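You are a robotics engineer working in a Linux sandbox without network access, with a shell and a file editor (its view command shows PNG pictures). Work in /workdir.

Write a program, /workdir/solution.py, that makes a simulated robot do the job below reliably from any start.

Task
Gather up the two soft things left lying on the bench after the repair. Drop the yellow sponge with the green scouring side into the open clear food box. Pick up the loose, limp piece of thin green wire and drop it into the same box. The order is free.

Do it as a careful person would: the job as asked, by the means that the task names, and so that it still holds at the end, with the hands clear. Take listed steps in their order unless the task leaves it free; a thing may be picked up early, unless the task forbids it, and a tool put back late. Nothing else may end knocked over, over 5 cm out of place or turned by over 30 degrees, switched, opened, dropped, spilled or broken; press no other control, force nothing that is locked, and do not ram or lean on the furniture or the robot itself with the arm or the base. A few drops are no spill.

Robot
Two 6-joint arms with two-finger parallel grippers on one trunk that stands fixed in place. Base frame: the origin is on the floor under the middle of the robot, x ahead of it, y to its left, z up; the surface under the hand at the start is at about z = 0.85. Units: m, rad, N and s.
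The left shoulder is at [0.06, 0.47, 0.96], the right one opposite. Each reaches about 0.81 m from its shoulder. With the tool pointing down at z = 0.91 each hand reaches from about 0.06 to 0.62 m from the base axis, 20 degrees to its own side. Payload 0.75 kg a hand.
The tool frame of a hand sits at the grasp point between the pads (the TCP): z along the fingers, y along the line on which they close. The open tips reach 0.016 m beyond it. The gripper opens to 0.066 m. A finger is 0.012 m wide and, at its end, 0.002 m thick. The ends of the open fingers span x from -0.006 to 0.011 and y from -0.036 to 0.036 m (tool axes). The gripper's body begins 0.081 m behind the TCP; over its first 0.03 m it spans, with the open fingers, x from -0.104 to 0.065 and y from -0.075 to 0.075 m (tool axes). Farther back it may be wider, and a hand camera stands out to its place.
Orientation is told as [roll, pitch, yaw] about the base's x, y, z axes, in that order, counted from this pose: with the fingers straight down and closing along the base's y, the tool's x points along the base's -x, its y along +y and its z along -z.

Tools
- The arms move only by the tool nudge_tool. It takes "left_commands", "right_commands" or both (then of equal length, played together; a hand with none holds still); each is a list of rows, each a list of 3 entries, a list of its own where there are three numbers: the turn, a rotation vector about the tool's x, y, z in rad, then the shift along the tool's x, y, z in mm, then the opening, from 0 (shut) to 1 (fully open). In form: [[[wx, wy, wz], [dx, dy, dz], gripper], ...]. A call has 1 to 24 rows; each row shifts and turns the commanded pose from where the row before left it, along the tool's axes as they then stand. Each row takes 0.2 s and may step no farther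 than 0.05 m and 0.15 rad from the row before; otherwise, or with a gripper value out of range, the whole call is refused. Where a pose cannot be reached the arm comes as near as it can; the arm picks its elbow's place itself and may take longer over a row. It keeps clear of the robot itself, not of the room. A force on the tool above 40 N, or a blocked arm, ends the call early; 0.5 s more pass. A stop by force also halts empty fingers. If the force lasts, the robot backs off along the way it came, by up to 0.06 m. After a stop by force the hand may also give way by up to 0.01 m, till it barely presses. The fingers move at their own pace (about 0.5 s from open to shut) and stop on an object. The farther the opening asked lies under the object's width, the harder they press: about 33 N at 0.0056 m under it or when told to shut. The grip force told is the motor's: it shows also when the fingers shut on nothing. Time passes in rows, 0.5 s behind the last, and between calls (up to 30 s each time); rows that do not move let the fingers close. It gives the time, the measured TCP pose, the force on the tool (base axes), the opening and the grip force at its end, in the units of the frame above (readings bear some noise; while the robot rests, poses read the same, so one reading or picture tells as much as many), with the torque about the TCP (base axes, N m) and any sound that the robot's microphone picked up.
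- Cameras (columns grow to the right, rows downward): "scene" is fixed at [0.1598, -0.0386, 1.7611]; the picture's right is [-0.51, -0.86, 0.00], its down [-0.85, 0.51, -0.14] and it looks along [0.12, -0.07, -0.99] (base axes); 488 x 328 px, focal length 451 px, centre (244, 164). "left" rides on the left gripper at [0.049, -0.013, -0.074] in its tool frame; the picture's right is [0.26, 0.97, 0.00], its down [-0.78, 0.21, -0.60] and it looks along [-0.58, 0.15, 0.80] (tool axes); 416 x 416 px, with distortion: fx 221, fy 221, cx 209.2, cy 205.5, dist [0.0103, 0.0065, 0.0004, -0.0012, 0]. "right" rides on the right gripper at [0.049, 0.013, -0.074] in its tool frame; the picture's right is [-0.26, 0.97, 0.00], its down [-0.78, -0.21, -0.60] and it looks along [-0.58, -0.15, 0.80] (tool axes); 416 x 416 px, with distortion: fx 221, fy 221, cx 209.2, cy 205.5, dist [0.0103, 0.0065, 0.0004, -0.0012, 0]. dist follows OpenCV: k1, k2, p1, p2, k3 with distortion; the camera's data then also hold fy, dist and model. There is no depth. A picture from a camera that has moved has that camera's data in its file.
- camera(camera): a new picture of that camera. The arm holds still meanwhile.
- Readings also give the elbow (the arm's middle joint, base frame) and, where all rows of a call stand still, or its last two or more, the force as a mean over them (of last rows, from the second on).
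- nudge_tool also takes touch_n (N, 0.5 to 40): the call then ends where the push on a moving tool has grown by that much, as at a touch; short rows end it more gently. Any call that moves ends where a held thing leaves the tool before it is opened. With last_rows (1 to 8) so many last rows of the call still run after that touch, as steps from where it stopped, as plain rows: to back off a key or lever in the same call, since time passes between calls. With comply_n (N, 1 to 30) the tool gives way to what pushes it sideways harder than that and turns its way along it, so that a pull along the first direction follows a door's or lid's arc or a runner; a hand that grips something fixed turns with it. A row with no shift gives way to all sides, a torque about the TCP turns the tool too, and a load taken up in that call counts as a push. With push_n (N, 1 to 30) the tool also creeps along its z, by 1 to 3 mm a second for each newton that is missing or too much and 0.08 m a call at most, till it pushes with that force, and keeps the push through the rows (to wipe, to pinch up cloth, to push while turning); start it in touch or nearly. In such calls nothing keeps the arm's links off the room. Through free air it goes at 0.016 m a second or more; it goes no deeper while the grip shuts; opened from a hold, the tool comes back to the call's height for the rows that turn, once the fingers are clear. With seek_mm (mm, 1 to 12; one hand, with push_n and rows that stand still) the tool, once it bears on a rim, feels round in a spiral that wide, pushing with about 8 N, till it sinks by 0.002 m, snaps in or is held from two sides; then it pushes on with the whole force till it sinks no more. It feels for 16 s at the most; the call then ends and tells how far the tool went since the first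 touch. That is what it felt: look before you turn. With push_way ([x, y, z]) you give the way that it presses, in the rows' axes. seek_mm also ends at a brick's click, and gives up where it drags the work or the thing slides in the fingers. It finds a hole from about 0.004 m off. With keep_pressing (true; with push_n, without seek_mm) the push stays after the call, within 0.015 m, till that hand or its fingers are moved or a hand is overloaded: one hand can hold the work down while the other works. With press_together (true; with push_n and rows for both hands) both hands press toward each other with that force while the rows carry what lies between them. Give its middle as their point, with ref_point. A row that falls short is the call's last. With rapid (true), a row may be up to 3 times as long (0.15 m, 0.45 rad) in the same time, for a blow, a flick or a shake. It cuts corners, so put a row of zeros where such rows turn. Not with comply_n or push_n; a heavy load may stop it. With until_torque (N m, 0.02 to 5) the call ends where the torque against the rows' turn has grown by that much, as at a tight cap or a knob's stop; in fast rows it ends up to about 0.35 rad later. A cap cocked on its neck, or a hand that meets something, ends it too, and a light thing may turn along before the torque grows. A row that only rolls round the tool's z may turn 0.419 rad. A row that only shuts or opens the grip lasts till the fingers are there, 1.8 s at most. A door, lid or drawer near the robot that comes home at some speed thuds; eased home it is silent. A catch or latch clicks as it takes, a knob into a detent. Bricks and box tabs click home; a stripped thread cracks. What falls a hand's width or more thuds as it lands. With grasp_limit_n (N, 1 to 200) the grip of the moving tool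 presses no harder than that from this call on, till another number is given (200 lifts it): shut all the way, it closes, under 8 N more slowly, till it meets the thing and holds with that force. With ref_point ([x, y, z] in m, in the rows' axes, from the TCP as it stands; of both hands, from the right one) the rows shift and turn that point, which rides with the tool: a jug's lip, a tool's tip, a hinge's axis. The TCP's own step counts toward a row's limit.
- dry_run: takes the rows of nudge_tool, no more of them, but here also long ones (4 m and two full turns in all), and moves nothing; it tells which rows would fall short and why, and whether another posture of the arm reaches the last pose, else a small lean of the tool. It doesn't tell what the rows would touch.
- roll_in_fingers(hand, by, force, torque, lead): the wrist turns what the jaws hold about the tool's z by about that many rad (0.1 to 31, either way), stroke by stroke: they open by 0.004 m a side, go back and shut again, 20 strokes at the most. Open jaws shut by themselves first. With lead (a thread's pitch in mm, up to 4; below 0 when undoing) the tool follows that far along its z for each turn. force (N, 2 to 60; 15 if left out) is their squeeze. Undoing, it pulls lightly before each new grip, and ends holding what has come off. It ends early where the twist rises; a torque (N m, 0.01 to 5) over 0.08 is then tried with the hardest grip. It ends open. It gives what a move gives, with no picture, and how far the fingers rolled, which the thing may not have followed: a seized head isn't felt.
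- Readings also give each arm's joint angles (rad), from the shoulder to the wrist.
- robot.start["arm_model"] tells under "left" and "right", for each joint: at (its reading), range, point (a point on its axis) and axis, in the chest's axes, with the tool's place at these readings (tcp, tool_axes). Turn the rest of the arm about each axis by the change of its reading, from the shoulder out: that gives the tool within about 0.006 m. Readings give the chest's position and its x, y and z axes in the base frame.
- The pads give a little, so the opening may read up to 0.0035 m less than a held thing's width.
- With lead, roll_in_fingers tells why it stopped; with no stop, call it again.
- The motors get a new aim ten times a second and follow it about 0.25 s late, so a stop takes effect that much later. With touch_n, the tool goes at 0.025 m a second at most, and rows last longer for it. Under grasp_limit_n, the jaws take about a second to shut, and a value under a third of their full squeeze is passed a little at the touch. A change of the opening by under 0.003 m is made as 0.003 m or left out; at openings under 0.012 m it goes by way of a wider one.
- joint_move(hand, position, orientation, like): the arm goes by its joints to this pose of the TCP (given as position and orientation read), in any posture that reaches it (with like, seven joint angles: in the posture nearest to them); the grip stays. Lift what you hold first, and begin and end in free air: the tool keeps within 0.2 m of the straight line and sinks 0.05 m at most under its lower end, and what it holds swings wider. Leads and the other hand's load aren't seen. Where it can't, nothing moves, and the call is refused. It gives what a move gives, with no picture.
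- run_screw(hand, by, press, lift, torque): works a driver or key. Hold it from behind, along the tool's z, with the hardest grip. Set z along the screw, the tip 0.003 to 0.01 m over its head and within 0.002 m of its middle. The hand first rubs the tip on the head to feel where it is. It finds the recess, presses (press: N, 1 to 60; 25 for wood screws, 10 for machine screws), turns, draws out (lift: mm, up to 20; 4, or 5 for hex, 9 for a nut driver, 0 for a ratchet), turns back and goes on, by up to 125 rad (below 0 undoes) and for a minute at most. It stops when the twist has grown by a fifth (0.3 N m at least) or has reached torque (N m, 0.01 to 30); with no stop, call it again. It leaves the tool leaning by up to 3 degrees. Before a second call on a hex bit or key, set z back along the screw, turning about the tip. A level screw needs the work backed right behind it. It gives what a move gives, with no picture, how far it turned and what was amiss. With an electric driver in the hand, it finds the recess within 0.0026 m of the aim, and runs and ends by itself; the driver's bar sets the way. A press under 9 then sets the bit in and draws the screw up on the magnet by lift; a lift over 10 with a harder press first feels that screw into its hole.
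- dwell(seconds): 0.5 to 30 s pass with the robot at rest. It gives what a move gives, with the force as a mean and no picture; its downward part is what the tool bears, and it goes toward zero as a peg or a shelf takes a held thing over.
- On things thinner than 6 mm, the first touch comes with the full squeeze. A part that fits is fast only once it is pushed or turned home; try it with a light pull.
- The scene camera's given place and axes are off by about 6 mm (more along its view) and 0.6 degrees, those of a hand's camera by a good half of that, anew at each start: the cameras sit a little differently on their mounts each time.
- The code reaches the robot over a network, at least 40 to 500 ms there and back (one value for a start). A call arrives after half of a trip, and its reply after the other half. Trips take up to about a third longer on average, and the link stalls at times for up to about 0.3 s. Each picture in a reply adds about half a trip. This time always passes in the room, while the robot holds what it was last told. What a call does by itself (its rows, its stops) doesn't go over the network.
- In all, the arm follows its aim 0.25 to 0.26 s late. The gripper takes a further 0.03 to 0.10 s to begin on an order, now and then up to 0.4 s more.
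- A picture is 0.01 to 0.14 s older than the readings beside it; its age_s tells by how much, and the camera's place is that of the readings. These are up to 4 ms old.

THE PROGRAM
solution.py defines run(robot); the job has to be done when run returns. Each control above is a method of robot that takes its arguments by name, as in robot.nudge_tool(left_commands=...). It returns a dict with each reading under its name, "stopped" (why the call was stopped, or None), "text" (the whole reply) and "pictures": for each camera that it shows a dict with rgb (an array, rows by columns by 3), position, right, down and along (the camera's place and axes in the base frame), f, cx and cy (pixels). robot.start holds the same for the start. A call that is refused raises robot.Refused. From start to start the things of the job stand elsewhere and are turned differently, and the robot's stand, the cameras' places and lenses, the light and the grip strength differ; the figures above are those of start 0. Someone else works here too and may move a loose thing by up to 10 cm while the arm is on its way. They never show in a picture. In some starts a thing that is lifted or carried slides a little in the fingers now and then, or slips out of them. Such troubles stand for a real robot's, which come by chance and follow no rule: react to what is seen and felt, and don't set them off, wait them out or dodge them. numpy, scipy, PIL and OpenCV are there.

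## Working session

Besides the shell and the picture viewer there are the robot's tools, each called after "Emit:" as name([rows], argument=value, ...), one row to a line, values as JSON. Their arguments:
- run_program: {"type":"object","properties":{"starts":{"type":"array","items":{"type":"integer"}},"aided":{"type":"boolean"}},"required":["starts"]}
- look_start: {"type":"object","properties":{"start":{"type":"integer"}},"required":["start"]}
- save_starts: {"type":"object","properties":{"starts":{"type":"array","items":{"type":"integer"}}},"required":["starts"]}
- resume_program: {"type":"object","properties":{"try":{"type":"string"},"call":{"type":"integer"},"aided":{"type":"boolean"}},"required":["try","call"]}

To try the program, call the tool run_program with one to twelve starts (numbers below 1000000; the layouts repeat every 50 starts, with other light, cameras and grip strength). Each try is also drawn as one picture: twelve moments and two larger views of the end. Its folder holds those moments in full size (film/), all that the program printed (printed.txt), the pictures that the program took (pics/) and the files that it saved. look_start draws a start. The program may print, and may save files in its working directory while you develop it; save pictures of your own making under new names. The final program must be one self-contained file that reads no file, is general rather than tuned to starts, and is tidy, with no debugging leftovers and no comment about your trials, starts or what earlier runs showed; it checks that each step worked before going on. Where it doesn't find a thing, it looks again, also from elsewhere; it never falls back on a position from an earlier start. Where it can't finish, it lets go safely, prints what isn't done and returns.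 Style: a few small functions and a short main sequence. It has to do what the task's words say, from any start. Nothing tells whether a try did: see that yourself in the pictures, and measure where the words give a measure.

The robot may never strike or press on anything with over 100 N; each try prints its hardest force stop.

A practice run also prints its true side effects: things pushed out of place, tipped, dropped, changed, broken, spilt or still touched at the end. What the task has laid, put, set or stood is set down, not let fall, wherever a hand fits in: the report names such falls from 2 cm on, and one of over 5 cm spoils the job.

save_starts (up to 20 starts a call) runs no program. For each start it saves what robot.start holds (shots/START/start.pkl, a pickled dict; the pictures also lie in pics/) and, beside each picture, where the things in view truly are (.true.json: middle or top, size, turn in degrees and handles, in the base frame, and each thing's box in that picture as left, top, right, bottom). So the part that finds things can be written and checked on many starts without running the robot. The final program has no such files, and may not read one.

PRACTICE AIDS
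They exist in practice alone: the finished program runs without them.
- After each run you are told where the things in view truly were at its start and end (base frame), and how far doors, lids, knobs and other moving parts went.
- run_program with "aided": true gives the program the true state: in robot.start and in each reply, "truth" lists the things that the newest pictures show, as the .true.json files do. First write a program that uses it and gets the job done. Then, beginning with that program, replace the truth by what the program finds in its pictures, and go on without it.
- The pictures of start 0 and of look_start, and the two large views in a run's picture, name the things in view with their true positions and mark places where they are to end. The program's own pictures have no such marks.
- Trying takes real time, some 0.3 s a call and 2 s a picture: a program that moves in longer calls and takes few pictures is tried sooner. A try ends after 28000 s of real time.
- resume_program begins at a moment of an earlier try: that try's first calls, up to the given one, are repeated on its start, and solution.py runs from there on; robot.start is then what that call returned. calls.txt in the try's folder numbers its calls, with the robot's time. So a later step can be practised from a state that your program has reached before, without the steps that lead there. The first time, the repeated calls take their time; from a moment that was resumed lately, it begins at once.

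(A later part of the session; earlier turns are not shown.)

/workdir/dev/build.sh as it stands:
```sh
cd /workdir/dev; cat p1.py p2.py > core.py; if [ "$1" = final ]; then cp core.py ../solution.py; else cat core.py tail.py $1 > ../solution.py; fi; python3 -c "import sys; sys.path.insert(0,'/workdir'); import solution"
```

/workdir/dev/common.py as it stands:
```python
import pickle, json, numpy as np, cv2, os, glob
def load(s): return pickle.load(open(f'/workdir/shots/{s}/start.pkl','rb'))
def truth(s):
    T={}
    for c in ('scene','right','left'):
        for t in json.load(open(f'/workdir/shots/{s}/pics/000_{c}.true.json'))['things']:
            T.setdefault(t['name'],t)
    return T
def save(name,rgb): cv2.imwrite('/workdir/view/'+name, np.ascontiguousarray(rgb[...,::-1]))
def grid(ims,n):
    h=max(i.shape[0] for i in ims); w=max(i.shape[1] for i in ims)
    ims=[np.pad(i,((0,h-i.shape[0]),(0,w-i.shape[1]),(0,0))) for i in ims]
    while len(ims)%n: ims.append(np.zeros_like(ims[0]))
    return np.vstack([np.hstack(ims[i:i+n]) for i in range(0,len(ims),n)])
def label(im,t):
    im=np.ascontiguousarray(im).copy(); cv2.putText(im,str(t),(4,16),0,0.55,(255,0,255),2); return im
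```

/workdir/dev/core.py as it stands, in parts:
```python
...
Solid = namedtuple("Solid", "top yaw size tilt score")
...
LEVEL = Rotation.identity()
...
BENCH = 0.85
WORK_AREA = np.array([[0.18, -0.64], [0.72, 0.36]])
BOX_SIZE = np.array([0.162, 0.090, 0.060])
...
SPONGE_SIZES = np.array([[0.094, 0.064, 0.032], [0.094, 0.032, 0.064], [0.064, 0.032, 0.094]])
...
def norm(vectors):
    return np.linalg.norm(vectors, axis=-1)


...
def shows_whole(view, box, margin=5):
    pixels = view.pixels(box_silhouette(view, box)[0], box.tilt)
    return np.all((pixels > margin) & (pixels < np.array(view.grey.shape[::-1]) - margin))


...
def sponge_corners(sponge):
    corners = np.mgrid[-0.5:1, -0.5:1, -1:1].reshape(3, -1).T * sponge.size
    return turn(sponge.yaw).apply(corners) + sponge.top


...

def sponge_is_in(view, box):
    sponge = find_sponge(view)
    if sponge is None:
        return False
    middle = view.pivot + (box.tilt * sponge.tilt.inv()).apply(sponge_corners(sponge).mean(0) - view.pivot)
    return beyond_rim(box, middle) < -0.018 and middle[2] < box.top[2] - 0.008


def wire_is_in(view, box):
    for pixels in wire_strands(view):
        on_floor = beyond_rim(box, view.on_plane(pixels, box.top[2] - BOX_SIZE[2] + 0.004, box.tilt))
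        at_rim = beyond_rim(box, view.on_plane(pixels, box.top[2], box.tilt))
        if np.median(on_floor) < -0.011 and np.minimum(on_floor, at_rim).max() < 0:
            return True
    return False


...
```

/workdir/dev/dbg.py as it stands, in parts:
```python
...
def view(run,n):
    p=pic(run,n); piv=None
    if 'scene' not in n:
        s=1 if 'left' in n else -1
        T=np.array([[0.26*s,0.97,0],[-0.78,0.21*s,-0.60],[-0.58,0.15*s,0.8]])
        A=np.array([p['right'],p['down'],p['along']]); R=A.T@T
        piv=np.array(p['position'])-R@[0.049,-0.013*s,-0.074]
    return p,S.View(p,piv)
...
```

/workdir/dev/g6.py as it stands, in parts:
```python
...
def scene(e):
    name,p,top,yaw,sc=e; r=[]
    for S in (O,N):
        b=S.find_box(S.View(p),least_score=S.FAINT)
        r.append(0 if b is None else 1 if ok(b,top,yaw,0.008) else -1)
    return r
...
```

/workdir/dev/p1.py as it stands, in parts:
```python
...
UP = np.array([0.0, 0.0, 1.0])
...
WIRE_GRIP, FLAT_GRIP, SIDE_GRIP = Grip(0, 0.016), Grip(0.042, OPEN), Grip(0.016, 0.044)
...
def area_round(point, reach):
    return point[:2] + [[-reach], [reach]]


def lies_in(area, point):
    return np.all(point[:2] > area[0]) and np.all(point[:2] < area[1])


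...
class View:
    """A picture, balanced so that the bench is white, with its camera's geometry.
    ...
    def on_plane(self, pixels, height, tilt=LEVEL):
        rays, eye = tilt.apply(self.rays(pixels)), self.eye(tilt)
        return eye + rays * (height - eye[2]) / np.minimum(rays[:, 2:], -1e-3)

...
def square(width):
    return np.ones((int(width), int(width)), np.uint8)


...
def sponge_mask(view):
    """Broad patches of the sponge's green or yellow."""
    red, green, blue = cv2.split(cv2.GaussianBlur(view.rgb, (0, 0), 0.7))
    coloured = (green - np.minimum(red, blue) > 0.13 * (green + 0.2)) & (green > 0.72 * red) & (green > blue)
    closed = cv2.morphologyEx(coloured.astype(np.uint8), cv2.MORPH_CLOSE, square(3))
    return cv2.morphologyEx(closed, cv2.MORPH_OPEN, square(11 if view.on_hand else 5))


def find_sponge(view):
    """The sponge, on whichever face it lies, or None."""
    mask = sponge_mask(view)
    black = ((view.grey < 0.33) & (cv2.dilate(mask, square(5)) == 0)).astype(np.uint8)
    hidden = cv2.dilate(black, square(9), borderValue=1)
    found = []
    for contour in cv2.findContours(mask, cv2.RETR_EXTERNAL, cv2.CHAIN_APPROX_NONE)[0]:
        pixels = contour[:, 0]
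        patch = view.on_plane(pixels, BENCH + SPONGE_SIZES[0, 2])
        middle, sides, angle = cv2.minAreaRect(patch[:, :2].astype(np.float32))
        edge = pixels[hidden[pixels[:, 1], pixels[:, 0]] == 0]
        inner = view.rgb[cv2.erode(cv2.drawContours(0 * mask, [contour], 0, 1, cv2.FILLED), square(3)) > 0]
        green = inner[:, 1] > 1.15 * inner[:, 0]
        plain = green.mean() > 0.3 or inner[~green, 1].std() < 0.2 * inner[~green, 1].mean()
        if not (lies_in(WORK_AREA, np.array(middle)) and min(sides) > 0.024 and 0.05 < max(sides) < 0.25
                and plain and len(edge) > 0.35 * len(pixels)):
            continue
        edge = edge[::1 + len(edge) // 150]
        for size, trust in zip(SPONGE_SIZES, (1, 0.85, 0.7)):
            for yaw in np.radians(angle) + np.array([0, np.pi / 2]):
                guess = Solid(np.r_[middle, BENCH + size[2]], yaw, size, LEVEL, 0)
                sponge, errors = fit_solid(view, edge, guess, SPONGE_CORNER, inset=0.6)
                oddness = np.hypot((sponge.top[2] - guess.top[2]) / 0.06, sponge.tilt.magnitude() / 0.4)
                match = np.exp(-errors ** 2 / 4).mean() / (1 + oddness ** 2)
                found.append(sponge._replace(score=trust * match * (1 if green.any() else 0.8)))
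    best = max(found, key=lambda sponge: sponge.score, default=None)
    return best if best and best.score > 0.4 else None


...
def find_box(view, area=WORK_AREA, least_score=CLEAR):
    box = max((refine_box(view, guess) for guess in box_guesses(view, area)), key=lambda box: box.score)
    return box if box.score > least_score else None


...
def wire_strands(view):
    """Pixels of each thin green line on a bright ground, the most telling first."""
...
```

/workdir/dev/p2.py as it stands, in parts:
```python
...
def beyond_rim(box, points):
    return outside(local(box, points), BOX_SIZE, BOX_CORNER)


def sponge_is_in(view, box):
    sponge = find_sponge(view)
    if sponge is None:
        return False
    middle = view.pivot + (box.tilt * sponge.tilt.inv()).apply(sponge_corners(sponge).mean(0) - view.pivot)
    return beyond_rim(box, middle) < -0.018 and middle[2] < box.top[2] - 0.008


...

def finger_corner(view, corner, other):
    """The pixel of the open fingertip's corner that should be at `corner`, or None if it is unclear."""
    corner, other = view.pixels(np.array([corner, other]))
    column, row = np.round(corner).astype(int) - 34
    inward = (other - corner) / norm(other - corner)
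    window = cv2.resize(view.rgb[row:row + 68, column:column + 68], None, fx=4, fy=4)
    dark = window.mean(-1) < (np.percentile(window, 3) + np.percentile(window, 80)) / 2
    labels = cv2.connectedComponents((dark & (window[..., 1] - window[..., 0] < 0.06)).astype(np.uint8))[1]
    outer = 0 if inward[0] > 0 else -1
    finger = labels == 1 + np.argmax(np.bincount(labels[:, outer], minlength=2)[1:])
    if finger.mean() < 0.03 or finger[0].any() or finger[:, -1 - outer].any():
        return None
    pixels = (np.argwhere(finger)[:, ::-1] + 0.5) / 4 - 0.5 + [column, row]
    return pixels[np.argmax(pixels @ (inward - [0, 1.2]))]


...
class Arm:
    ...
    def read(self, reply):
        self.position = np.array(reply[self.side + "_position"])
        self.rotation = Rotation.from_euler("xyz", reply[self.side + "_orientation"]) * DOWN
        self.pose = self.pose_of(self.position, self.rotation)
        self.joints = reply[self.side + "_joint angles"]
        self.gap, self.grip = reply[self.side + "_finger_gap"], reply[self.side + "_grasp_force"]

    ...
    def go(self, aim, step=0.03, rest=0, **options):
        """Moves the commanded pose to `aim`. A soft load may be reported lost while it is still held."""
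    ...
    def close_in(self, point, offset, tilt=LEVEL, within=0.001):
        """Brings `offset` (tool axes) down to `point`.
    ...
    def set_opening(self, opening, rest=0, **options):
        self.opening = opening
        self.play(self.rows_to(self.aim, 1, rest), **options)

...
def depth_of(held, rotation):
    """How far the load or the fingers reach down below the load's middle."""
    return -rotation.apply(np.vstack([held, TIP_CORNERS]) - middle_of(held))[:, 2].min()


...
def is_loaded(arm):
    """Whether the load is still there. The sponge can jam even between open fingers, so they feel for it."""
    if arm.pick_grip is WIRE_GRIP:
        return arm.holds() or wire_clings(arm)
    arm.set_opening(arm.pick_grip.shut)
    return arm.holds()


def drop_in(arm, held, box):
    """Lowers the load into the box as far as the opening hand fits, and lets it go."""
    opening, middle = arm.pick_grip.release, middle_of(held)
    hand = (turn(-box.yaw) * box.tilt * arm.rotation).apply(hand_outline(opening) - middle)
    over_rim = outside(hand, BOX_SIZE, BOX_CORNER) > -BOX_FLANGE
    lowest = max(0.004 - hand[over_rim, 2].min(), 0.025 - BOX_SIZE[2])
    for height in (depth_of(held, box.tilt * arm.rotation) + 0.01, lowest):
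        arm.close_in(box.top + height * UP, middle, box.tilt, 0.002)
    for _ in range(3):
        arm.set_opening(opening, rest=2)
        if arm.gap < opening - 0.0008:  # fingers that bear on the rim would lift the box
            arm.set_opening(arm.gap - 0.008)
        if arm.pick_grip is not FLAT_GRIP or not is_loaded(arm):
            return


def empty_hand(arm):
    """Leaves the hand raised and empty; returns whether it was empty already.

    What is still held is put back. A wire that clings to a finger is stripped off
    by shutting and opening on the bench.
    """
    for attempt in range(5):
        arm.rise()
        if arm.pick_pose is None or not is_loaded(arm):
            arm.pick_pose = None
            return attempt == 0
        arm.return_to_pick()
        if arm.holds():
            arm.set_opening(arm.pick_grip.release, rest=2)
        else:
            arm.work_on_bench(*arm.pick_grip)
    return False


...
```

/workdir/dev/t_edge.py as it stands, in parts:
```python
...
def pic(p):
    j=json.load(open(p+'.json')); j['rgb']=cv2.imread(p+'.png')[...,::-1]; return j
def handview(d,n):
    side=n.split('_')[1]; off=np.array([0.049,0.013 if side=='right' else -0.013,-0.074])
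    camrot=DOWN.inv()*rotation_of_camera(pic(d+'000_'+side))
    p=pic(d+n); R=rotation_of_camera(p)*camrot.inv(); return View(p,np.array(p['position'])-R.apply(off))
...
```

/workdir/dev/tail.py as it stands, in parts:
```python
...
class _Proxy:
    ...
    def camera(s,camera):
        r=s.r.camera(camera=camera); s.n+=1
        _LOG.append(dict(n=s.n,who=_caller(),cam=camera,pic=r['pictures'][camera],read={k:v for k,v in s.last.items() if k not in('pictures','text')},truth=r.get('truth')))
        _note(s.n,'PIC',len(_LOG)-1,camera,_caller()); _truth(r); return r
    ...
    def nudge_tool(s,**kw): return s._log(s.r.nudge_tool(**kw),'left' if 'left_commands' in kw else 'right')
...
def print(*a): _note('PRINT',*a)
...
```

View /workdir/view/a.png

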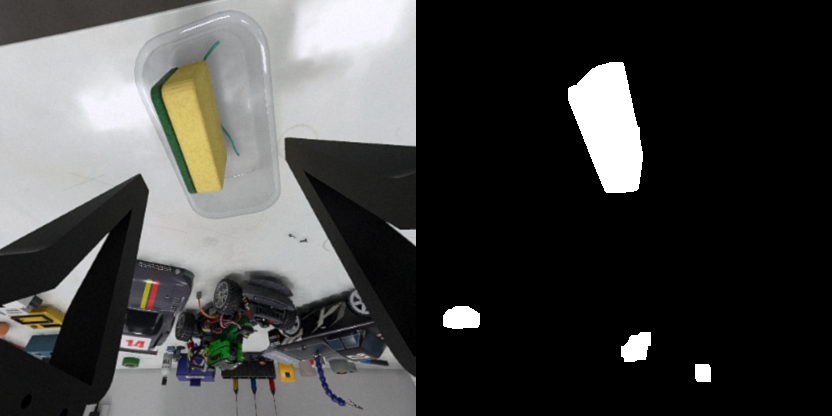

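```bash
cd /workdir; cat > solution.py <<'E'
import numpy as np
def show(robot,tag):
    r=robot.camera(camera='right')
    for t in r.get('truth') or []:
        if t['name'] in('sponge','food box'): print(tag,t['name'],t['centre'],t.get('top_z'))
def run(robot):
    r=robot.nudge_tool(right_commands=[[[0,0,0],[0,0,-10],1]]*2)
    print(r['right_position']); show(robot,'risen')
    r=robot.nudge_tool(right_commands=[[[0,0,0],[0,0,0],0.042/0.066]])
    print(r['right_position'],r['right_grasp_force']); show(robot,'felt')
    r=robot.nudge_tool(right_commands=[[[0,0,0],[0,0,-20],0.042/0.066]]*3)
    show(robot,'up')
E
cd dev; cat > t_plain.py <<'E'
from t_edge import *
from multiprocessing import Pool
def blobs(view):
    mask=sponge_mask(view)
    black = ((view.grey < 0.33) & (cv2.dilate(mask, square(5)) == 0)).astype(np.uint8)
    hidden = cv2.dilate(black, square(9), borderValue=1)
    for contour in cv2.findContours(mask, cv2.RETR_EXTERNAL, cv2.CHAIN_APPROX_NONE)[0]:
        pixels = contour[:, 0]
        patch = view.on_plane(pixels, BENCH + SPONGE_SIZES[0, 2])
        middle, sides, angle = cv2.minAreaRect(patch[:, :2].astype(np.float32))
        edge = pixels[hidden[pixels[:, 1], pixels[:, 0]] == 0]
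        inner = view.rgb[cv2.erode(cv2.drawContours(0 * mask, [contour], 0, 1, cv2.FILLED), square(3)) > 0]
        green = inner[:, 1] > 1.15 * inner[:, 0]
        if lies_in(WORK_AREA, np.array(middle)) and min(sides) > 0.024 and 0.05 < max(sides) < 0.25 and len(edge) > 0.35 * len(pixels):
            y=inner[~green,1]
            if green.mean()<=0.3:
                x,yy,w,h=cv2.boundingRect(contour); c=(view.rgb[max(yy-5,0):yy+h+5,max(x-5,0):x+w+5]*200).clip(0,255).astype(np.uint8)
                yield (np.round(middle,2),green.mean(),y.std()/y.mean(),cv2.resize(c,(100,100)))
def job(d):
    out=[]
    for p in sorted(glob.glob(d+'*.png')):
        n=os.path.basename(p)[:-4]
        try: v=View(pic(p[:-4])) if 'scene' in n else handview(d,n)
        except Exception as e: continue
        out+=[(d.split('/')[-3],n)+b for b in blobs(v)]
    return out
if __name__=='__main__':
    D=[d for d in sorted(glob.glob('/workdir/runs/*/pics/')) if int(d.split('/')[-3][:3])<69]+sorted(glob.glob('/workdir/shots/*/pics/'))
    print(len(D))
    with Pool(8) as P: R=sum(P.map(job,D),[])
    pickle.dump(R,open('plain.pkl','wb')); print(len(R))
E
nproc; time python3 t_plain.py
```

```text
2
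364
742
real	2m41.075s
user	5m3.887s
sys	0m10.019s
```

Emit:
resume_program(try="068_start8045", call=64, aided=true)

```text
start 8045: the program ran to its end; ended at 102 s after 6 calls; force stops 0; side effects: none; picture: runs/075_start8045/film.png
truly, at the start (base frame, m): sponge middle [0.366, -0.238, 0.866]; food box middle [0.367, -0.017, 0.88], turned -173.0 degrees; green wire middle [0.513, -0.118, 0.851]
truly, at the end (base frame, m): sponge middle [0.363, -0.015, 0.872]; food box middle [0.367, -0.016, 0.88], turned -173.0 degrees; green wire middle [0.353, -0.017, 0.855]; front left wheel middle [0.687, -0.052, 0.88], turned to -0.0 degrees (shut 0.0, open 360.0); suspension arm middle [0.714, -0.029, 0.874], turned to -0.0 degrees (shut 0.0, open 7.0); servo lead middle [0.72, -0.113, 0.861], turned to -0.0 degrees (shut 0.0, open 50.0); servo lead middle [0.735, -0.105, 0.888], turned to 0.0 degrees (shut 0.0, open 50.0); servo lead middle [0.751, -0.087, 0.891], turned to -0.0 degrees (shut 0.0, open 50.0); suspension arm middle [0.755, 0.021, 0.874], turned to -0.0 degrees (shut 0.0, open 7.0); steering knuckle middle [0.768, 0.047, 0.881], turned to 0.0 degrees (shut 0.0, open 16.0); used cable tie middle [0.581, 0.663, 0.852], turned -70.0 degrees; front right wheel middle [0.773, 0.052, 0.88], turned to 0.0 degrees (shut 0.0, open 360.0)
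truly, parts that move: front left wheel turns from 0 (shut) to 360 (open) degrees: -0 at the start, -0 to -0 on the way, -0 at the end; suspension arm turns from 0 (shut) to 7 (open) degrees: -0 at the start, -0 to -0 on the way, -0 at the end; servo lead turns from 0 (shut) to 50 (open) degrees: -0 at the start, -0 to -0 on the way, -0 at the end; servo lead turns from 0 (shut) to 50 (open) degrees: 0 at the start, 0 to 0 on the way, 0 at the end; servo lead turns from 0 (shut) to 50 (open) degrees: -0 at the start, -0 to -0 on the way, -0 at the end; suspension arm turns from 0 (shut) to 7 (open) degrees: -0 at the start, -0 to -0 on the way, -0 at the end; steering knuckle turns from 0 (shut) to 16 (open) degrees: 0 at the start, 0 to 0 on the way, 0 at the end; front right wheel turns from 0 (shut) to 360 (open) degrees: 0 at the start, 0 to 0 on the way, 0 at the end
[0.3611, -0.0175, 0.9378]
risen sponge [0.363, -0.015, 0.898] 0.925
risen food box [0.367, -0.016, 0.88] None
[0.3607, -0.0172, 0.9404] 0.0
felt sponge [0.363, -0.015, 0.872] 0.89
felt food box [0.367, -0.016, 0.88] None
up sponge [0.363, -0.015, 0.872] 0.89
up food box [0.367, -0.016, 0.88] None
```

```bash
cd /workdir/dev; python3 - <<'E'
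from common import *
R=pickle.load(open('plain.pkl','rb'))
import collections
G=np.array([r[3] for r in R]); Sd=np.array([r[4] for r in R])
for lo,hi in((0,0.001),(0.001,0.02),(0.02,0.05),(0.05,0.1),(0.1,0.2),(0.2,0.31)):
    k=(G>=lo)&(G<hi); print(lo,hi,k.sum(),np.round(np.percentile(Sd[k],[0,5,25,50,75,100]),2) if k.any() else '')
sel=[r for r in R if r[3]>0.01 or r[4]<0.27]
sel.sort(key=lambda r:(-round(r[3],2),r[4]))
print(len(sel))
sel=sel[::max(1,len(sel)//110)][:128]
def lab(r):
    im=r[5].copy(); cv2.putText(im,f'{r[3]:.2f} {r[4]:.2f}',(1,12),0,0.42,(255,0,255),1); cv2.putText(im,f'{r[0][:3]} {r[1][:5]}',(1,96),0,0.42,(255,0,255),1); return im
save('a.png',grid([lab(r) for r in sel],16))
E
```

```text
0 0.001 382 [0.05 0.1  0.27 0.34 0.41 0.55]
0.001 0.02 18 [0.16 0.17 0.19 0.21 0.42 0.53]
0.02 0.05 8 [0.18 0.18 0.19 0.2  0.21 0.45]
0.05 0.1 35 [0.12 0.12 0.14 0.17 0.21 0.25]
0.1 0.2 145 [0.1  0.1  0.12 0.16 0.21 0.27]
0.2 0.31 154 [0.1  0.11 0.13 0.15 0.17 0.3 ]
447
```

View /workdir/view/a.png

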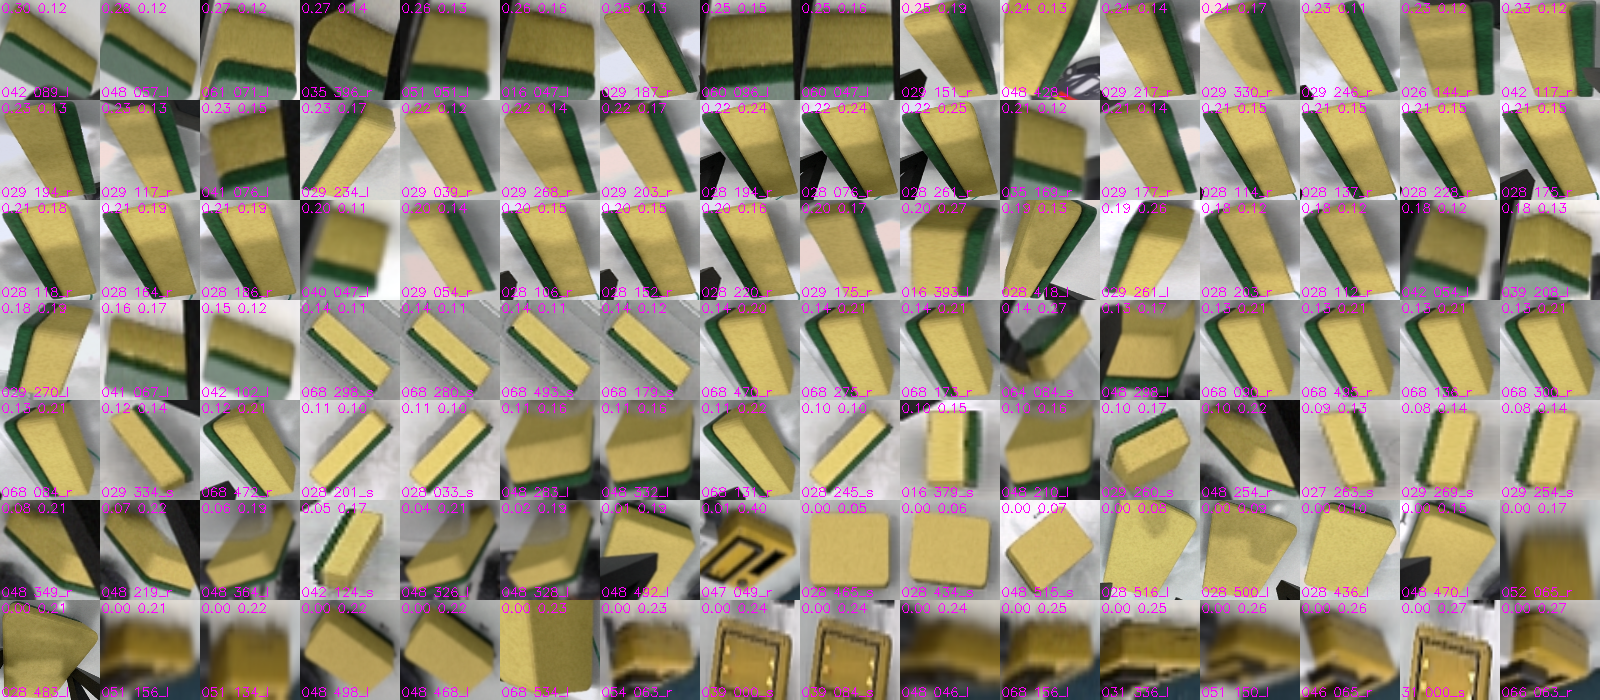

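```bash
cd /workdir/dev; python3 - <<'E'
s=open('p1.py').read()
assert s.count('plain = green.mean() > 0.3 or')==1
s=s.replace('plain = green.mean() > 0.3 or','plain = green.mean() > 0.05 or'); open('p1.py','w').write(s)
s=open('p2.py').read()
old=s[s.index('    for height in (depth_of(held, box.tilt * arm.rotation) + 0.01, lowest):'):s.index('def empty_hand')]
new='''    for _ in range(3):
        for height in (depth_of(held, box.tilt * arm.rotation) + 0.01, lowest):
            arm.close_in(box.top + height * UP, middle, box.tilt, 0.002)
        arm.set_opening(opening, rest=2)
        if arm.gap < opening - 0.0008:  # fingers that bear on the rim would lift the box
            arm.set_opening(arm.gap - 0.008)
        if arm.pick_grip is not FLAT_GRIP:
            return
        arm.go(arm.aim + np.r_[0.022 * UP, 0, 0, 0], 0.012)     # off a sponge that leans on one finger
        if not is_loaded(arm):
            return


'''
s=s.replace(old,new); open('p2.py','w').write(s)
E
sh build.sh; sed -n '/^def drop_in/,/^def empty_hand/p' p2.py; python3 - <<'E'
import sys; sys.path.insert(0,'/workdir/dev')
from t_edge import *
d='/workdir/runs/068_start8045/pics/'
for n in ('084_right','090_right','110_right','136_right'):
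    v=handview(d,n); b=find_box(v,area_round(np.array([0.369,-0.022,0]),0.04)); print(n,sponge_is_in(v,b))
v=View(pic(d+'088_scene')); b=find_box(v); s=find_sponge(v); print(s,beyond_rim(b,s.top))
E
python3 chk.py 068
```

```text
def drop_in(arm, held, box):
    """Lowers the load into the box as far as the opening hand fits, and lets it go."""
    opening, middle = arm.pick_grip.release, middle_of(held)
    hand = (turn(-box.yaw) * box.tilt * arm.rotation).apply(hand_outline(opening) - middle)
    over_rim = outside(hand, BOX_SIZE, BOX_CORNER) > -BOX_FLANGE
    lowest = max(0.004 - hand[over_rim, 2].min(), 0.025 - BOX_SIZE[2])
    for _ in range(3):
        for height in (depth_of(held, box.tilt * arm.rotation) + 0.01, lowest):
            arm.close_in(box.top + height * UP, middle, box.tilt, 0.002)
        arm.set_opening(opening, rest=2)
        if arm.gap < opening - 0.0008:  # fingers that bear on the rim would lift the box
            arm.set_opening(arm.gap - 0.008)
        if arm.pick_grip is not FLAT_GRIP:
            return
        arm.go(arm.aim + np.r_[0.022 * UP, 0, 0, 0], 0.012)     # off a sponge that leans on one finger
        if not is_loaded(arm):
            return


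def empty_hand(arm):
084_right True
090_right False
110_right False
136_right False
Solid(top=array([ 0.36397993, -0.03597548,  0.91282415]), yaw=np.float64(0.042146056604610696), size=array([0.094, 0.032, 0.064]), tilt=Rotation.from_matrix(array([[ 1.00000000e+00,  3.26082042e-13, -2.20435165e-07],
                            [ 3.26082042e-13,  1.00000000e+00,  2.95853016e-06],
                            [ 2.20435165e-07, -2.95853016e-06,  1.00000000e+00]])), score=np.float64(0.648475782576168)) -0.029351331367999552
068_start8036 5 scene pics 
068_start8037 5 scene pics 
068_start8038 7 scene pics 
068_start8039 5 scene pics 
068_start8040 5 scene pics 
068_start8041 5 scene pics 
068_start8042 8 scene pics the fingers missed the wire
068_start8043 5 scene pics 
068_start8044 9 scene pics 
068_start8045 26 scene pics the sponge is in the box, but not well in | the sponge does not lie where it was sighted | the sponge is in the box, but not well in | the sponge does not lie where it was sighted | the sponge is in the box, but not well in | the sponge is in the box, but not well in | the sponge is in the box, but not well in | the sponge does not lie where it was sighted | the sponge does not lie where it was sighted | the sponge is in the box, but not well in | the sponge does not lie where it was sighted | the sponge does not lie where it was sighted | the sponge is in the box, but not well in | the sponge is in the box, but not well in | the sponge is in the box, but not well in | the sponge is in the box, but not well in | the sponge is in the box, but not well in | the sponge does not lie where it was sighted | the sponge does not lie where it was sighted | the sponge is in the box, but not well in | the sponge does not lie where it was sighted | the sponge does not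 lie where it was sighted | Not done: the sponge was not seen in the box.
068_start8046 9 scene pics 
068_start8047 5 scene pics 
```

View /workdir/view/a.png

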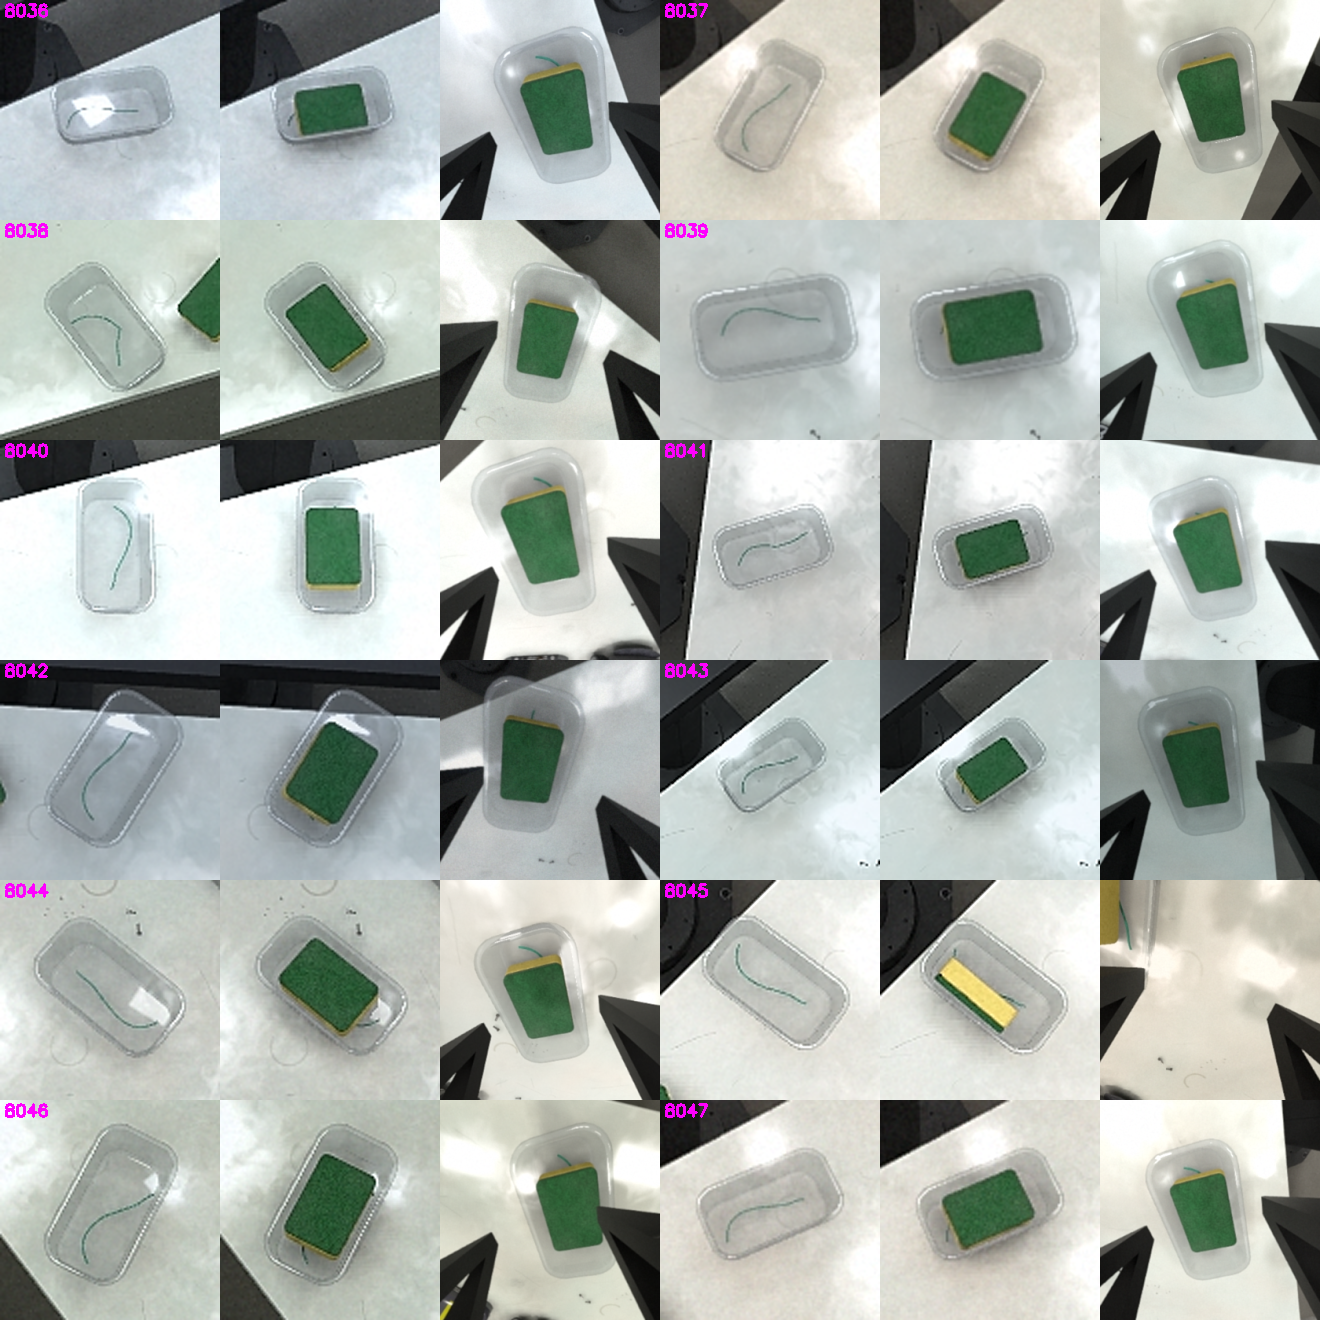

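```bash
cd /workdir/dev; python3 - <<'E'
import sys; sys.path.insert(0,'/workdir/dev')
from t_edge import *
import core
d='/workdir/runs/068_start8045/pics/'
F=core.fit_solid
for n in ('084_right','090_right','110_right','136_right'):
    v=handview(d,n); b=find_box(v,area_round(np.array([0.369,-0.022,0]),0.04))
    def spy(view,*a,**k):
        sp,errors=F(view,*a,**k)
        m = view.pivot + (b.tilt * sp.tilt.inv()).apply(sponge_corners(sp).mean(0) - view.pivot)
        if norm((m-b.top)[:2])<0.1: print('  ',sp.size,np.round(sp.top,3),np.round(np.degrees(sp.tilt.as_rotvec()),1),np.exp(-errors ** 2 / 4).mean().round(2),m.round(3),beyond_rim(b,m).round(3))
        return sp,errors
    core.fit_solid=spy; s=find_sponge(v); core.fit_solid=F
    print(n,s and (s.size,s.score), np.round(b.top,3))
E
```

```text
   [0.094 0.064 0.032] [ 0.333 -0.023  0.893] [3.1 8.7 0. ] 0.28 [ 0.361 -0.037  0.88 ] -0.024
   [0.094 0.064 0.032] [0.315 0.007 0.963] [-0.3  9.7  0. ] 0.51 [0.329 0.005 0.943] -0.021
   [0.094 0.032 0.064] [ 0.354 -0.048  0.919] [-9.4 -2.1  0. ] 0.87 [ 0.357 -0.034  0.885] -0.027
   [0.094 0.032 0.064] [0.299 0.023 1.028] [-6.  8.  0.] 0.56 [0.302 0.023 0.992] 0.001
   [0.064 0.032 0.094] [ 0.33  -0.023  0.959] [0.8 1.  0. ] 0.71 [ 0.338 -0.029  0.912] -0.035
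   [0.064 0.032 0.094] [ 0.319 -0.042  1.02 ] [-1.5  2.1  0. ] 0.45 [ 0.322 -0.043  0.972] -0.023
084_right (array([0.094, 0.032, 0.064]), np.float64(0.6262594267438348)) [ 0.363 -0.015  0.911]
   [0.094 0.064 0.032] [ 0.332 -0.026  0.893] [1.4 8.4 0. ] 0.27 [ 0.361 -0.036  0.88 ] -0.025
   [0.094 0.064 0.032] [ 0.322 -0.067  0.971] [-6.4  5.5  0. ] 0.55 [ 0.333 -0.063  0.952] -0.002
   [0.094 0.032 0.064] [ 0.326 -0.025  0.95 ] [ 2.6 -0.9  0. ] 0.72 [ 0.33  -0.034  0.919] -0.031
   [0.094 0.032 0.064] [ 0.316 -0.062  1.017] [-2.1 -2.2  0. ] 0.54 [ 0.317 -0.063  0.985] -0.004
   [0.064 0.032 0.094] [ 0.338 -0.028  0.955] [-1.  -2.1  0. ] 0.72 [ 0.341 -0.031  0.908] -0.033
   [0.064 0.032 0.094] [ 0.315 -0.047  1.016] [-2.  -0.4  0. ] 0.52 [ 0.318 -0.048  0.968] -0.019
090_right (array([0.064, 0.032, 0.094]), np.float64(0.48021471785475617)) [ 0.363 -0.015  0.911]
   [0.094 0.064 0.032] [ 0.33  -0.026  0.894] [1.3 8.8 0. ] 0.27 [ 0.361 -0.037  0.882] -0.025
   [0.094 0.064 0.032] [ 0.317 -0.062  0.97 ] [-1.6  9.6  0. ] 0.51 [ 0.332 -0.063  0.954] -0.003
   [0.094 0.032 0.064] [ 0.327 -0.026  0.949] [ 2.1 -1.   0. ] 0.74 [ 0.332 -0.035  0.917] -0.031
   [0.094 0.032 0.064] [ 0.306 -0.064  1.034] [-2.6 10.8  0. ] 0.52 [ 0.311 -0.064  0.997] -0.005
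   [0.064 0.032 0.094] [ 0.341 -0.028  0.954] [-1.4 -3.1  0. ] 0.71 [ 0.342 -0.032  0.907] -0.032
   [0.064 0.032 0.094] [ 0.317 -0.049  1.026] [-4.1  2.2  0. ] 0.42 [ 0.321 -0.048  0.977] -0.019
110_right (array([0.064, 0.032, 0.094]), np.float64(0.476660309829687)) [ 0.363 -0.016  0.911]
   [0.094 0.064 0.032] [ 0.339 -0.021  0.895] [3.6 4.9 0. ] 0.28 [ 0.36  -0.036  0.882] -0.025
   [0.094 0.064 0.032] [0.313 0.004 0.968] [-1.9  9.2  0. ] 0.51 [0.328 0.003 0.949] -0.022
   [0.094 0.032 0.064] [ 0.327 -0.024  0.951] [ 2.9 -1.   0. ] 0.72 [ 0.331 -0.034  0.919] -0.031
   [0.094 0.032 0.064] [ 0.309 -0.062  1.032] [-2.3 10.5  0. ] 0.48 [ 0.314 -0.062  0.995] -0.005
   [0.064 0.032 0.094] [ 0.329 -0.028  0.957] [-1.3  1.2  0. ] 0.71 [ 0.338 -0.031  0.91 ] -0.033
   [0.064 0.032 0.094] [ 0.334 -0.027  0.957] [-1.  -0.8  0. ] 0.67 [ 0.34 -0.03  0.91] -0.033
136_right (array([0.064, 0.032, 0.094]), np.float64(0.4691678266242059)) [ 0.363 -0.015  0.911]
```

```bash
cd /workdir/dev; cat > t_in.py <<'E'
from t_edge import *
import core as S
from multiprocessing import Pool
def measure(view,box):
    out=[]
    for contour in cv2.findContours(sponge_mask(view), cv2.RETR_EXTERNAL, cv2.CHAIN_APPROX_NONE)[0]:
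        pixels=contour[:,0]
        rim=view.on_plane(pixels, box.top[2], box.tilt)
        on_floor = beyond_rim(box, view.on_plane(pixels, box.top[2] - BOX_SIZE[2] + 0.004, box.tilt))
        at_rim=beyond_rim(box,rim)
        out.append((np.minimum(on_floor,at_rim).max(),at_rim.max(),norm(np.ptp(rim,axis=0))))
    return min(out,default=(1,1,0))
def job(f):
    run=f.split('/')[-2]; R=[]
    try: log=pickle.load(open(f,'rb'))
    except Exception: return R
    for i,e in enumerate(log):
        if 'inspect' not in e['who']: continue
        o=[o for n,o in e.get('out',[]) if n=='find_box']; T={t['name']:t for t in e['truth'] or []}
        if not o or not o[0] or 'food box' not in T or len(o[0])!=5: continue
        b=Solid(*o[0]); v=View(e['pic'],np.array(e['read'][e['cam']+'_position']))
        if not shows_whole(v,b): continue
        tb=Solid(np.array(T['food box']['centre']),np.radians(T['food box']['yaw']),BOX_SIZE,LEVEL,0)
        sp=T.get('sponge'); c=np.array(sp['centre']) if sp else np.array([9,9,0.])
        m=measure(v,b)
        R.append((run,i,float(beyond_rim(tb,c)),c[2],m,cv2.resize(e['pic']['rgb'][:300,60:360],(200,200)) if m[0]<0.05 else None))
    return R
if __name__=='__main__':
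    with Pool(2) as P: R=sum(P.map(job,sorted(glob.glob('/workdir/runs/*/log.pkl'))),[])
    pickle.dump(R,open('in.pkl','wb'))
    ins=[r for r in R if r[2]<0]; outs=[r for r in R if r[2]>=0]
    print(len(ins),len(outs))
    A=np.array([r[4] for r in ins])*1000; print(np.round(np.percentile(A,[0,5,50,95,99,100],axis=0),1))
    print([(r[0],r[1],round(r[2]*1000),r[3],np.round(np.array(r[4])*1000)) for r in ins if r[4][0]>-0.005 or r[3]>0.876])
    print(sorted([(round(r[4][0]*1000),round(r[4][2]*1000),r[0],r[1]) for r in outs])[:10])
    d='/workdir/runs/068_start8045/pics/'
    for n in ('084_right','090_right','110_right','136_right'):
        v=handview(d,n); b=find_box(v,area_round(np.array([0.369,-0.022,0]),0.04)); print(n,np.round(np.array(measure(v,b))*1000))
    d='/workdir/runs/062_start8030/pics/'
    n=os.path.basename([p for p in sorted(glob.glob(d+'*.png')) if 'scene' not in p][-1])[:-4]
    v=handview(d,n); b=find_box(v); print(n,np.round(np.array(measure(v,b))*1000),sponge_is_in(v,b))
E
ls /workdir/runs/*/log.pkl | wc -l; time python3 t_in.py
```

```text
227multiprocessing.pool.RemoteTraceback: 
"""
Traceback (most recent call last):
  File "/workdir/dev/t_in.py", line 18, in job
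    if 'inspect' not in e['who']: continue
                        ~^^^^^^^
TypeError: tuple indices must be integers or slices, not str
"""

The above exception was the direct cause of the following exception:

Traceback (most recent call last):
  File "/workdir/dev/t_in.py", line 29, in <module>
    with Pool(2) as P: R=sum(P.map(job,sorted(glob.glob('/workdir/runs/*/log.pkl'))),[])
                             ~~~~~^^^^^^^^^^^^^^^^^^^^^^^^^^^^^^^^^^^^^^^^^^^^^^^^^^
TypeError: tuple indices must be integers or slices, not str

real	0m11.176s
user	0m12.005s
sys	0m3.714s
```

```bash
cd /workdir/dev; sed -i "s/        if 'inspect' not in e\['who'\]: continue/        if not isinstance(e,dict) or 'inspect' not in e['who']: continue/" t_in.py; time python3 t_in.py
```

```text
145 467
[[-21.  -17.2 100.9]
 [-16.6 -16.6 105.5]
 [-13.6 -13.4 120.4]
 [ -8.5  -7.3 134.3]
 [  6.6   6.6 145.8]
 [ 29.2  29.2 179.8]]
[('016_start25', 39, -44, np.float64(0.883), array([ -5.,  -5., 131.])), ('040_start116', 18, -44, np.float64(0.896), array([ 29.,  29., 180.])), ('040_start116', 20, -44, np.float64(0.896), array([  9.,   9., 150.])), ('042_start157', 17, -42, np.float64(0.888), array([-12., -12., 132.])), ('042_start216', 34, -41, np.float64(0.888), array([-21., -16., 131.])), ('044_start158', 17, -43, np.float64(0.885), array([-14., -14., 139.])), ('044_start178', 22, -41, np.float64(0.887), array([-15., -15., 128.])), ('048_start304', 165, -38, np.float64(0.887), array([-15., -15., 129.])), ('066_start8030', 20, -43, np.float64(0.895), array([  3.,   3., 136.]))]
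[(61, 77, '014_start0', 24), (63, 7, '039_start74', 13), (64, 66, '044_start179', 24), (68, 104, '016_start9', 38), (71, 78, '044_start174', 8), (73, 118, '032_start9', 22), (74, 84, '044_start174', 10), (75, 102, '034_start50', 22), (76, 101, '034_start50', 13), (76, 101, '034_start50', 24)]
084_right [ -5.  -5. 116.]
090_right [ -6.  -6. 115.]
110_right [ -6.  -6. 116.]
136_right [ -6.  -6. 116.]
091_right [ -5.  -5. 139.] True
real	0m12.603s
user	0m15.577s
sys	0m2.249s
```

```bash
cd /workdir/runs; for k in slipped "left the tool" "has been moved" "not where it was" "missed the" "not well in"; do echo "== $k: $(grep -l "$k" */printed.txt */notes.txt 2>/dev/null | cut -d/ -f1 | sort -u | tr '\n' ' ')"; done; ls -d 0*_start* | wc -l
```

```text
== slipped: 048_start304 
== left the tool: 005_start0 009_start0 009_start4 013_start1 013_start9 014_start0 014_start4 016_start0 016_start16 016_start17 016_start2 016_start22 016_start4 016_start9 018_start10 018_start6 018_start8 025_start0 025_start10 025_start3 025_start6 025_start7 026_start2 027_start16 027_start17 027_start2 028_start17 029_start16 029_start2 030_start16 030_start17 030_start2 031_start16 031_start17 031_start9 032_start0 032_start17 032_start4 032_start9 033_start52 033_start56 033_start58 033_start60 033_start61 033_start62 033_start63 033_start64 034_start50 034_start54 034_start59 034_start62 034_start66 034_start67 034_start69 034_start70 034_start71 034_start72 034_start73 038_start50 038_start59 039_start54 039_start59 039_start66 039_start74 039_start75 039_start76 039_start79 039_start80 039_start81 039_start82 040_start104 040_start106 040_start109 040_start117 040_start119 040_start123 040_start125 040_start130 040_start83 040_start84 041_start116 041_start154 041_start156 041_start159 041_start166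 041_start169 041_start184 042_start150 042_start152 042_start153 042_start176 042_start184 042_start204 042_start209 042_start216 042_start226 043_start157 043_start160 043_start161 043_start163 043_start164 043_start165 043_start167 043_start168 043_start170 043_start216 044_start158 044_start167 044_start172 044_start174 044_start177 044_start178 044_start179 044_start181 044_start182 044_start183 044_start217 045_start178 045_start200 045_start201 045_start202 045_start203 045_start205 045_start206 045_start208 045_start210 045_start211 045_start228 048_start238 048_start303 048_start304 048_start305 048_start306 048_start307 048_start308 048_start309 048_start310 048_start311 050_start1087 051_start1087 051_start304 051_start312 051_start3138 051_start314 051_start315 051_start316 051_start317 051_start318 051_start319 051_start320 054_start7025 054_start7075 066_start8030 067_start130 067_start164 067_start178 067_start216 067_start228 067_start8030 069_start8045 
== has been moved: 052_start7025 
== not where it was: 005_start4 016_start0 016_start16 016_start9 033_start62 034_start59 043_start167 044_start167 048_start304 048_start307 048_start310 053_start7025 060_start8006 066_start8030 
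== missed the: 014_start4 016_start0 016_start16 016_start17 016_start2 033_start52 034_start54 034_start66 041_start154 041_start180 047_start2092 067_start8030 068_start8042 
== not well in: 068_start8045 
340
```

```bash
cd /workdir/dev; python3 - <<'E'
import pickle,numpy as np
R=pickle.load(open('in.pkl','rb'))
print([(r[0],r[1],float(r[3]),np.round(np.array(r[4])*1000)) for r in R if r[2]<0 and r[4][1]>-0.007])
s=open('p1.py').read()
old=s[s.index('def sponge_is_in'):s.index('def wire_is_in')]
new='''def sponge_is_in(view, box):
    """Whether the sponge, however it lies, shows wholly within the box's rim."""
    for contour in cv2.findContours(sponge_mask(view), cv2.RETR_EXTERNAL, cv2.CHAIN_APPROX_NONE)[0]:
        patch = view.on_plane(contour[:, 0], box.top[2], box.tilt)
        if norm(np.ptp(patch, axis=0)) > SPONGE_SIZES[0, 1] and beyond_rim(box, patch).max() < 0:
            return True
    return False


'''
open('p1.py','w').write(s.replace(old,new))
E
sh build.sh; python3 - <<'E'
import sys; sys.path.insert(0,'/workdir/dev')
from t_edge import *
d='/workdir/runs/068_start8045/pics/'
for n in ('084_right','090_right','110_right','136_right','046_right'):
    v=handview(d,n); b=find_box(v,area_round(np.array([0.369,-0.022,0]),0.04)); print(n,sponge_is_in(v,b))
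bad=0;n=0
for r in ('060','061','062','068'):
  for d in sorted(glob.glob(f'/workdir/runs/{r}_*/pics/')):
    if '8045' in d: continue
    p=os.path.basename([p for p in sorted(glob.glob(d+'*.png')) if 'scene' not in p][-1])[:-4]
    sc=[p for p in sorted(glob.glob(d+'*scene.png'))][-1][:-4]
    rough=find_box(View(pic(sc)),least_score=0)
    v=handview(d,p); b=find_box(v,area_round(rough.top,0.04)); n+=1
    if b is None or not sponge_is_in(v,b): print('no',d,p,b is None)
print(n)
E
```

```text
[('016_start25', 39, 0.883, array([ -5.,  -5., 131.])), ('039_start77', 18, 0.871, array([-12.,  -3., 132.])), ('040_start116', 18, 0.896, array([ 29.,  29., 180.])), ('040_start116', 20, 0.896, array([  9.,   9., 150.])), ('048_start308', 31, 0.872, array([ -7.,  -7., 129.])), ('066_start8030', 20, 0.895, array([  3.,   3., 136.])), ('067_start216', 16, 0.872, array([-11.,  -1., 120.]))]
084_right True
090_right False
110_right False
136_right False
046_right False
no /workdir/runs/061_start8023/pics/ 104_right True
47Traceback (most recent call last):
  File "<stdin>", line 5, in <module>
ValueError: substring not found
```

```bash
cd /workdir/dev; grep -n "def sponge_is_in\|def wire_is_in\|def finger_corner" p1.py p2.py; python3 - <<'E'
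f='p2.py' if 'def sponge_is_in' in open('p2.py').read() else 'p1.py'
s=open(f).read()
old=s[s.index('def sponge_is_in'):s.index('def finger_corner')]
print(old)
new='''def on_box_floor(view, box, pixels):
    return view.on_plane(pixels, box.top[2] - BOX_SIZE[2] + 0.004, box.tilt)


def shows_inside(view, box, pixels):
    """Whether all the pixels lie within the box's mouth, or within its floor as seen through a wall."""
    in_mouth = view.on_plane(pixels, box.top[2], box.tilt)
    return np.minimum(beyond_rim(box, in_mouth), beyond_rim(box, on_box_floor(view, box, pixels))).max() < 0


def sponge_is_in(view, box):
    patches = cv2.findContours(sponge_mask(view), cv2.RETR_EXTERNAL, cv2.CHAIN_APPROX_NONE)[0]
    return any(shows_inside(view, box, pixels) and norm(np.ptp(on_box_floor(view, box, pixels), axis=0)) > 0.08
               for pixels in patches)


def wire_is_in(view, box):
    return any(shows_inside(view, box, pixels) and np.median(beyond_rim(box, on_box_floor(view, box, pixels))) < -0.011
               for pixels in wire_strands(view))


'''
open(f,'w').write(s.replace(old,new))
E
sh build.sh; python3 - <<'E'
import sys; sys.path.insert(0,'/workdir/dev')
from t_edge import *
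d='/workdir/runs/068_start8045/pics/'
for n in ('084_right','090_right','110_right','136_right','046_right','009_right'):
    v=handview(d,n); b=find_box(v,area_round(np.array([0.369,-0.022,0]),0.04)); print(n,sponge_is_in(v,b),wire_is_in(v,b))
bad=0;n=0
for r in ('060','061','062','068'):
  for d in sorted(glob.glob(f'/workdir/runs/{r}_*/pics/')):
    if '8045' in d: continue
    p=os.path.basename([p for p in sorted(glob.glob(d+'*.png')) if 'scene' not in p][-1])[:-4]
    sc=[p for p in sorted(glob.glob(d+'*scene.png'))][-1][:-4]
    rough=find_box(View(pic(sc)),least_score=0)
    v=handview(d,p); b=find_box(v,area_round(rough.top,0.04)); n+=1
    if b is None or not sponge_is_in(v,b): print('no',d,p,b is None)
print(n)
E
awk 'length>118{print FILENAME": "FNR": "length}' p1.py p2.py
```

```text
p2.py:12:def sponge_is_in(view, box):
p2.py:20:def wire_is_in(view, box):
p2.py:29:def finger_corner(view, corner, other):
def sponge_is_in(view, box):
    sponge = find_sponge(view)
    if sponge is None:
        return False
    middle = view.pivot + (box.tilt * sponge.tilt.inv()).apply(sponge_corners(sponge).mean(0) - view.pivot)
    return beyond_rim(box, middle) < -0.018 and middle[2] < box.top[2] - 0.008


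def wire_is_in(view, box):
    for pixels in wire_strands(view):
        on_floor = beyond_rim(box, view.on_plane(pixels, box.top[2] - BOX_SIZE[2] + 0.004, box.tilt))
        at_rim = beyond_rim(box, view.on_plane(pixels, box.top[2], box.tilt))
        if np.median(on_floor) < -0.011 and np.minimum(on_floor, at_rim).max() < 0:
            return True
    return False



084_right True True
090_right True True
110_right True True
136_right True True
046_right False True
009_right False False
no /workdir/runs/061_start8023/pics/ 104_right True
47
p2.py: 29: 119
```

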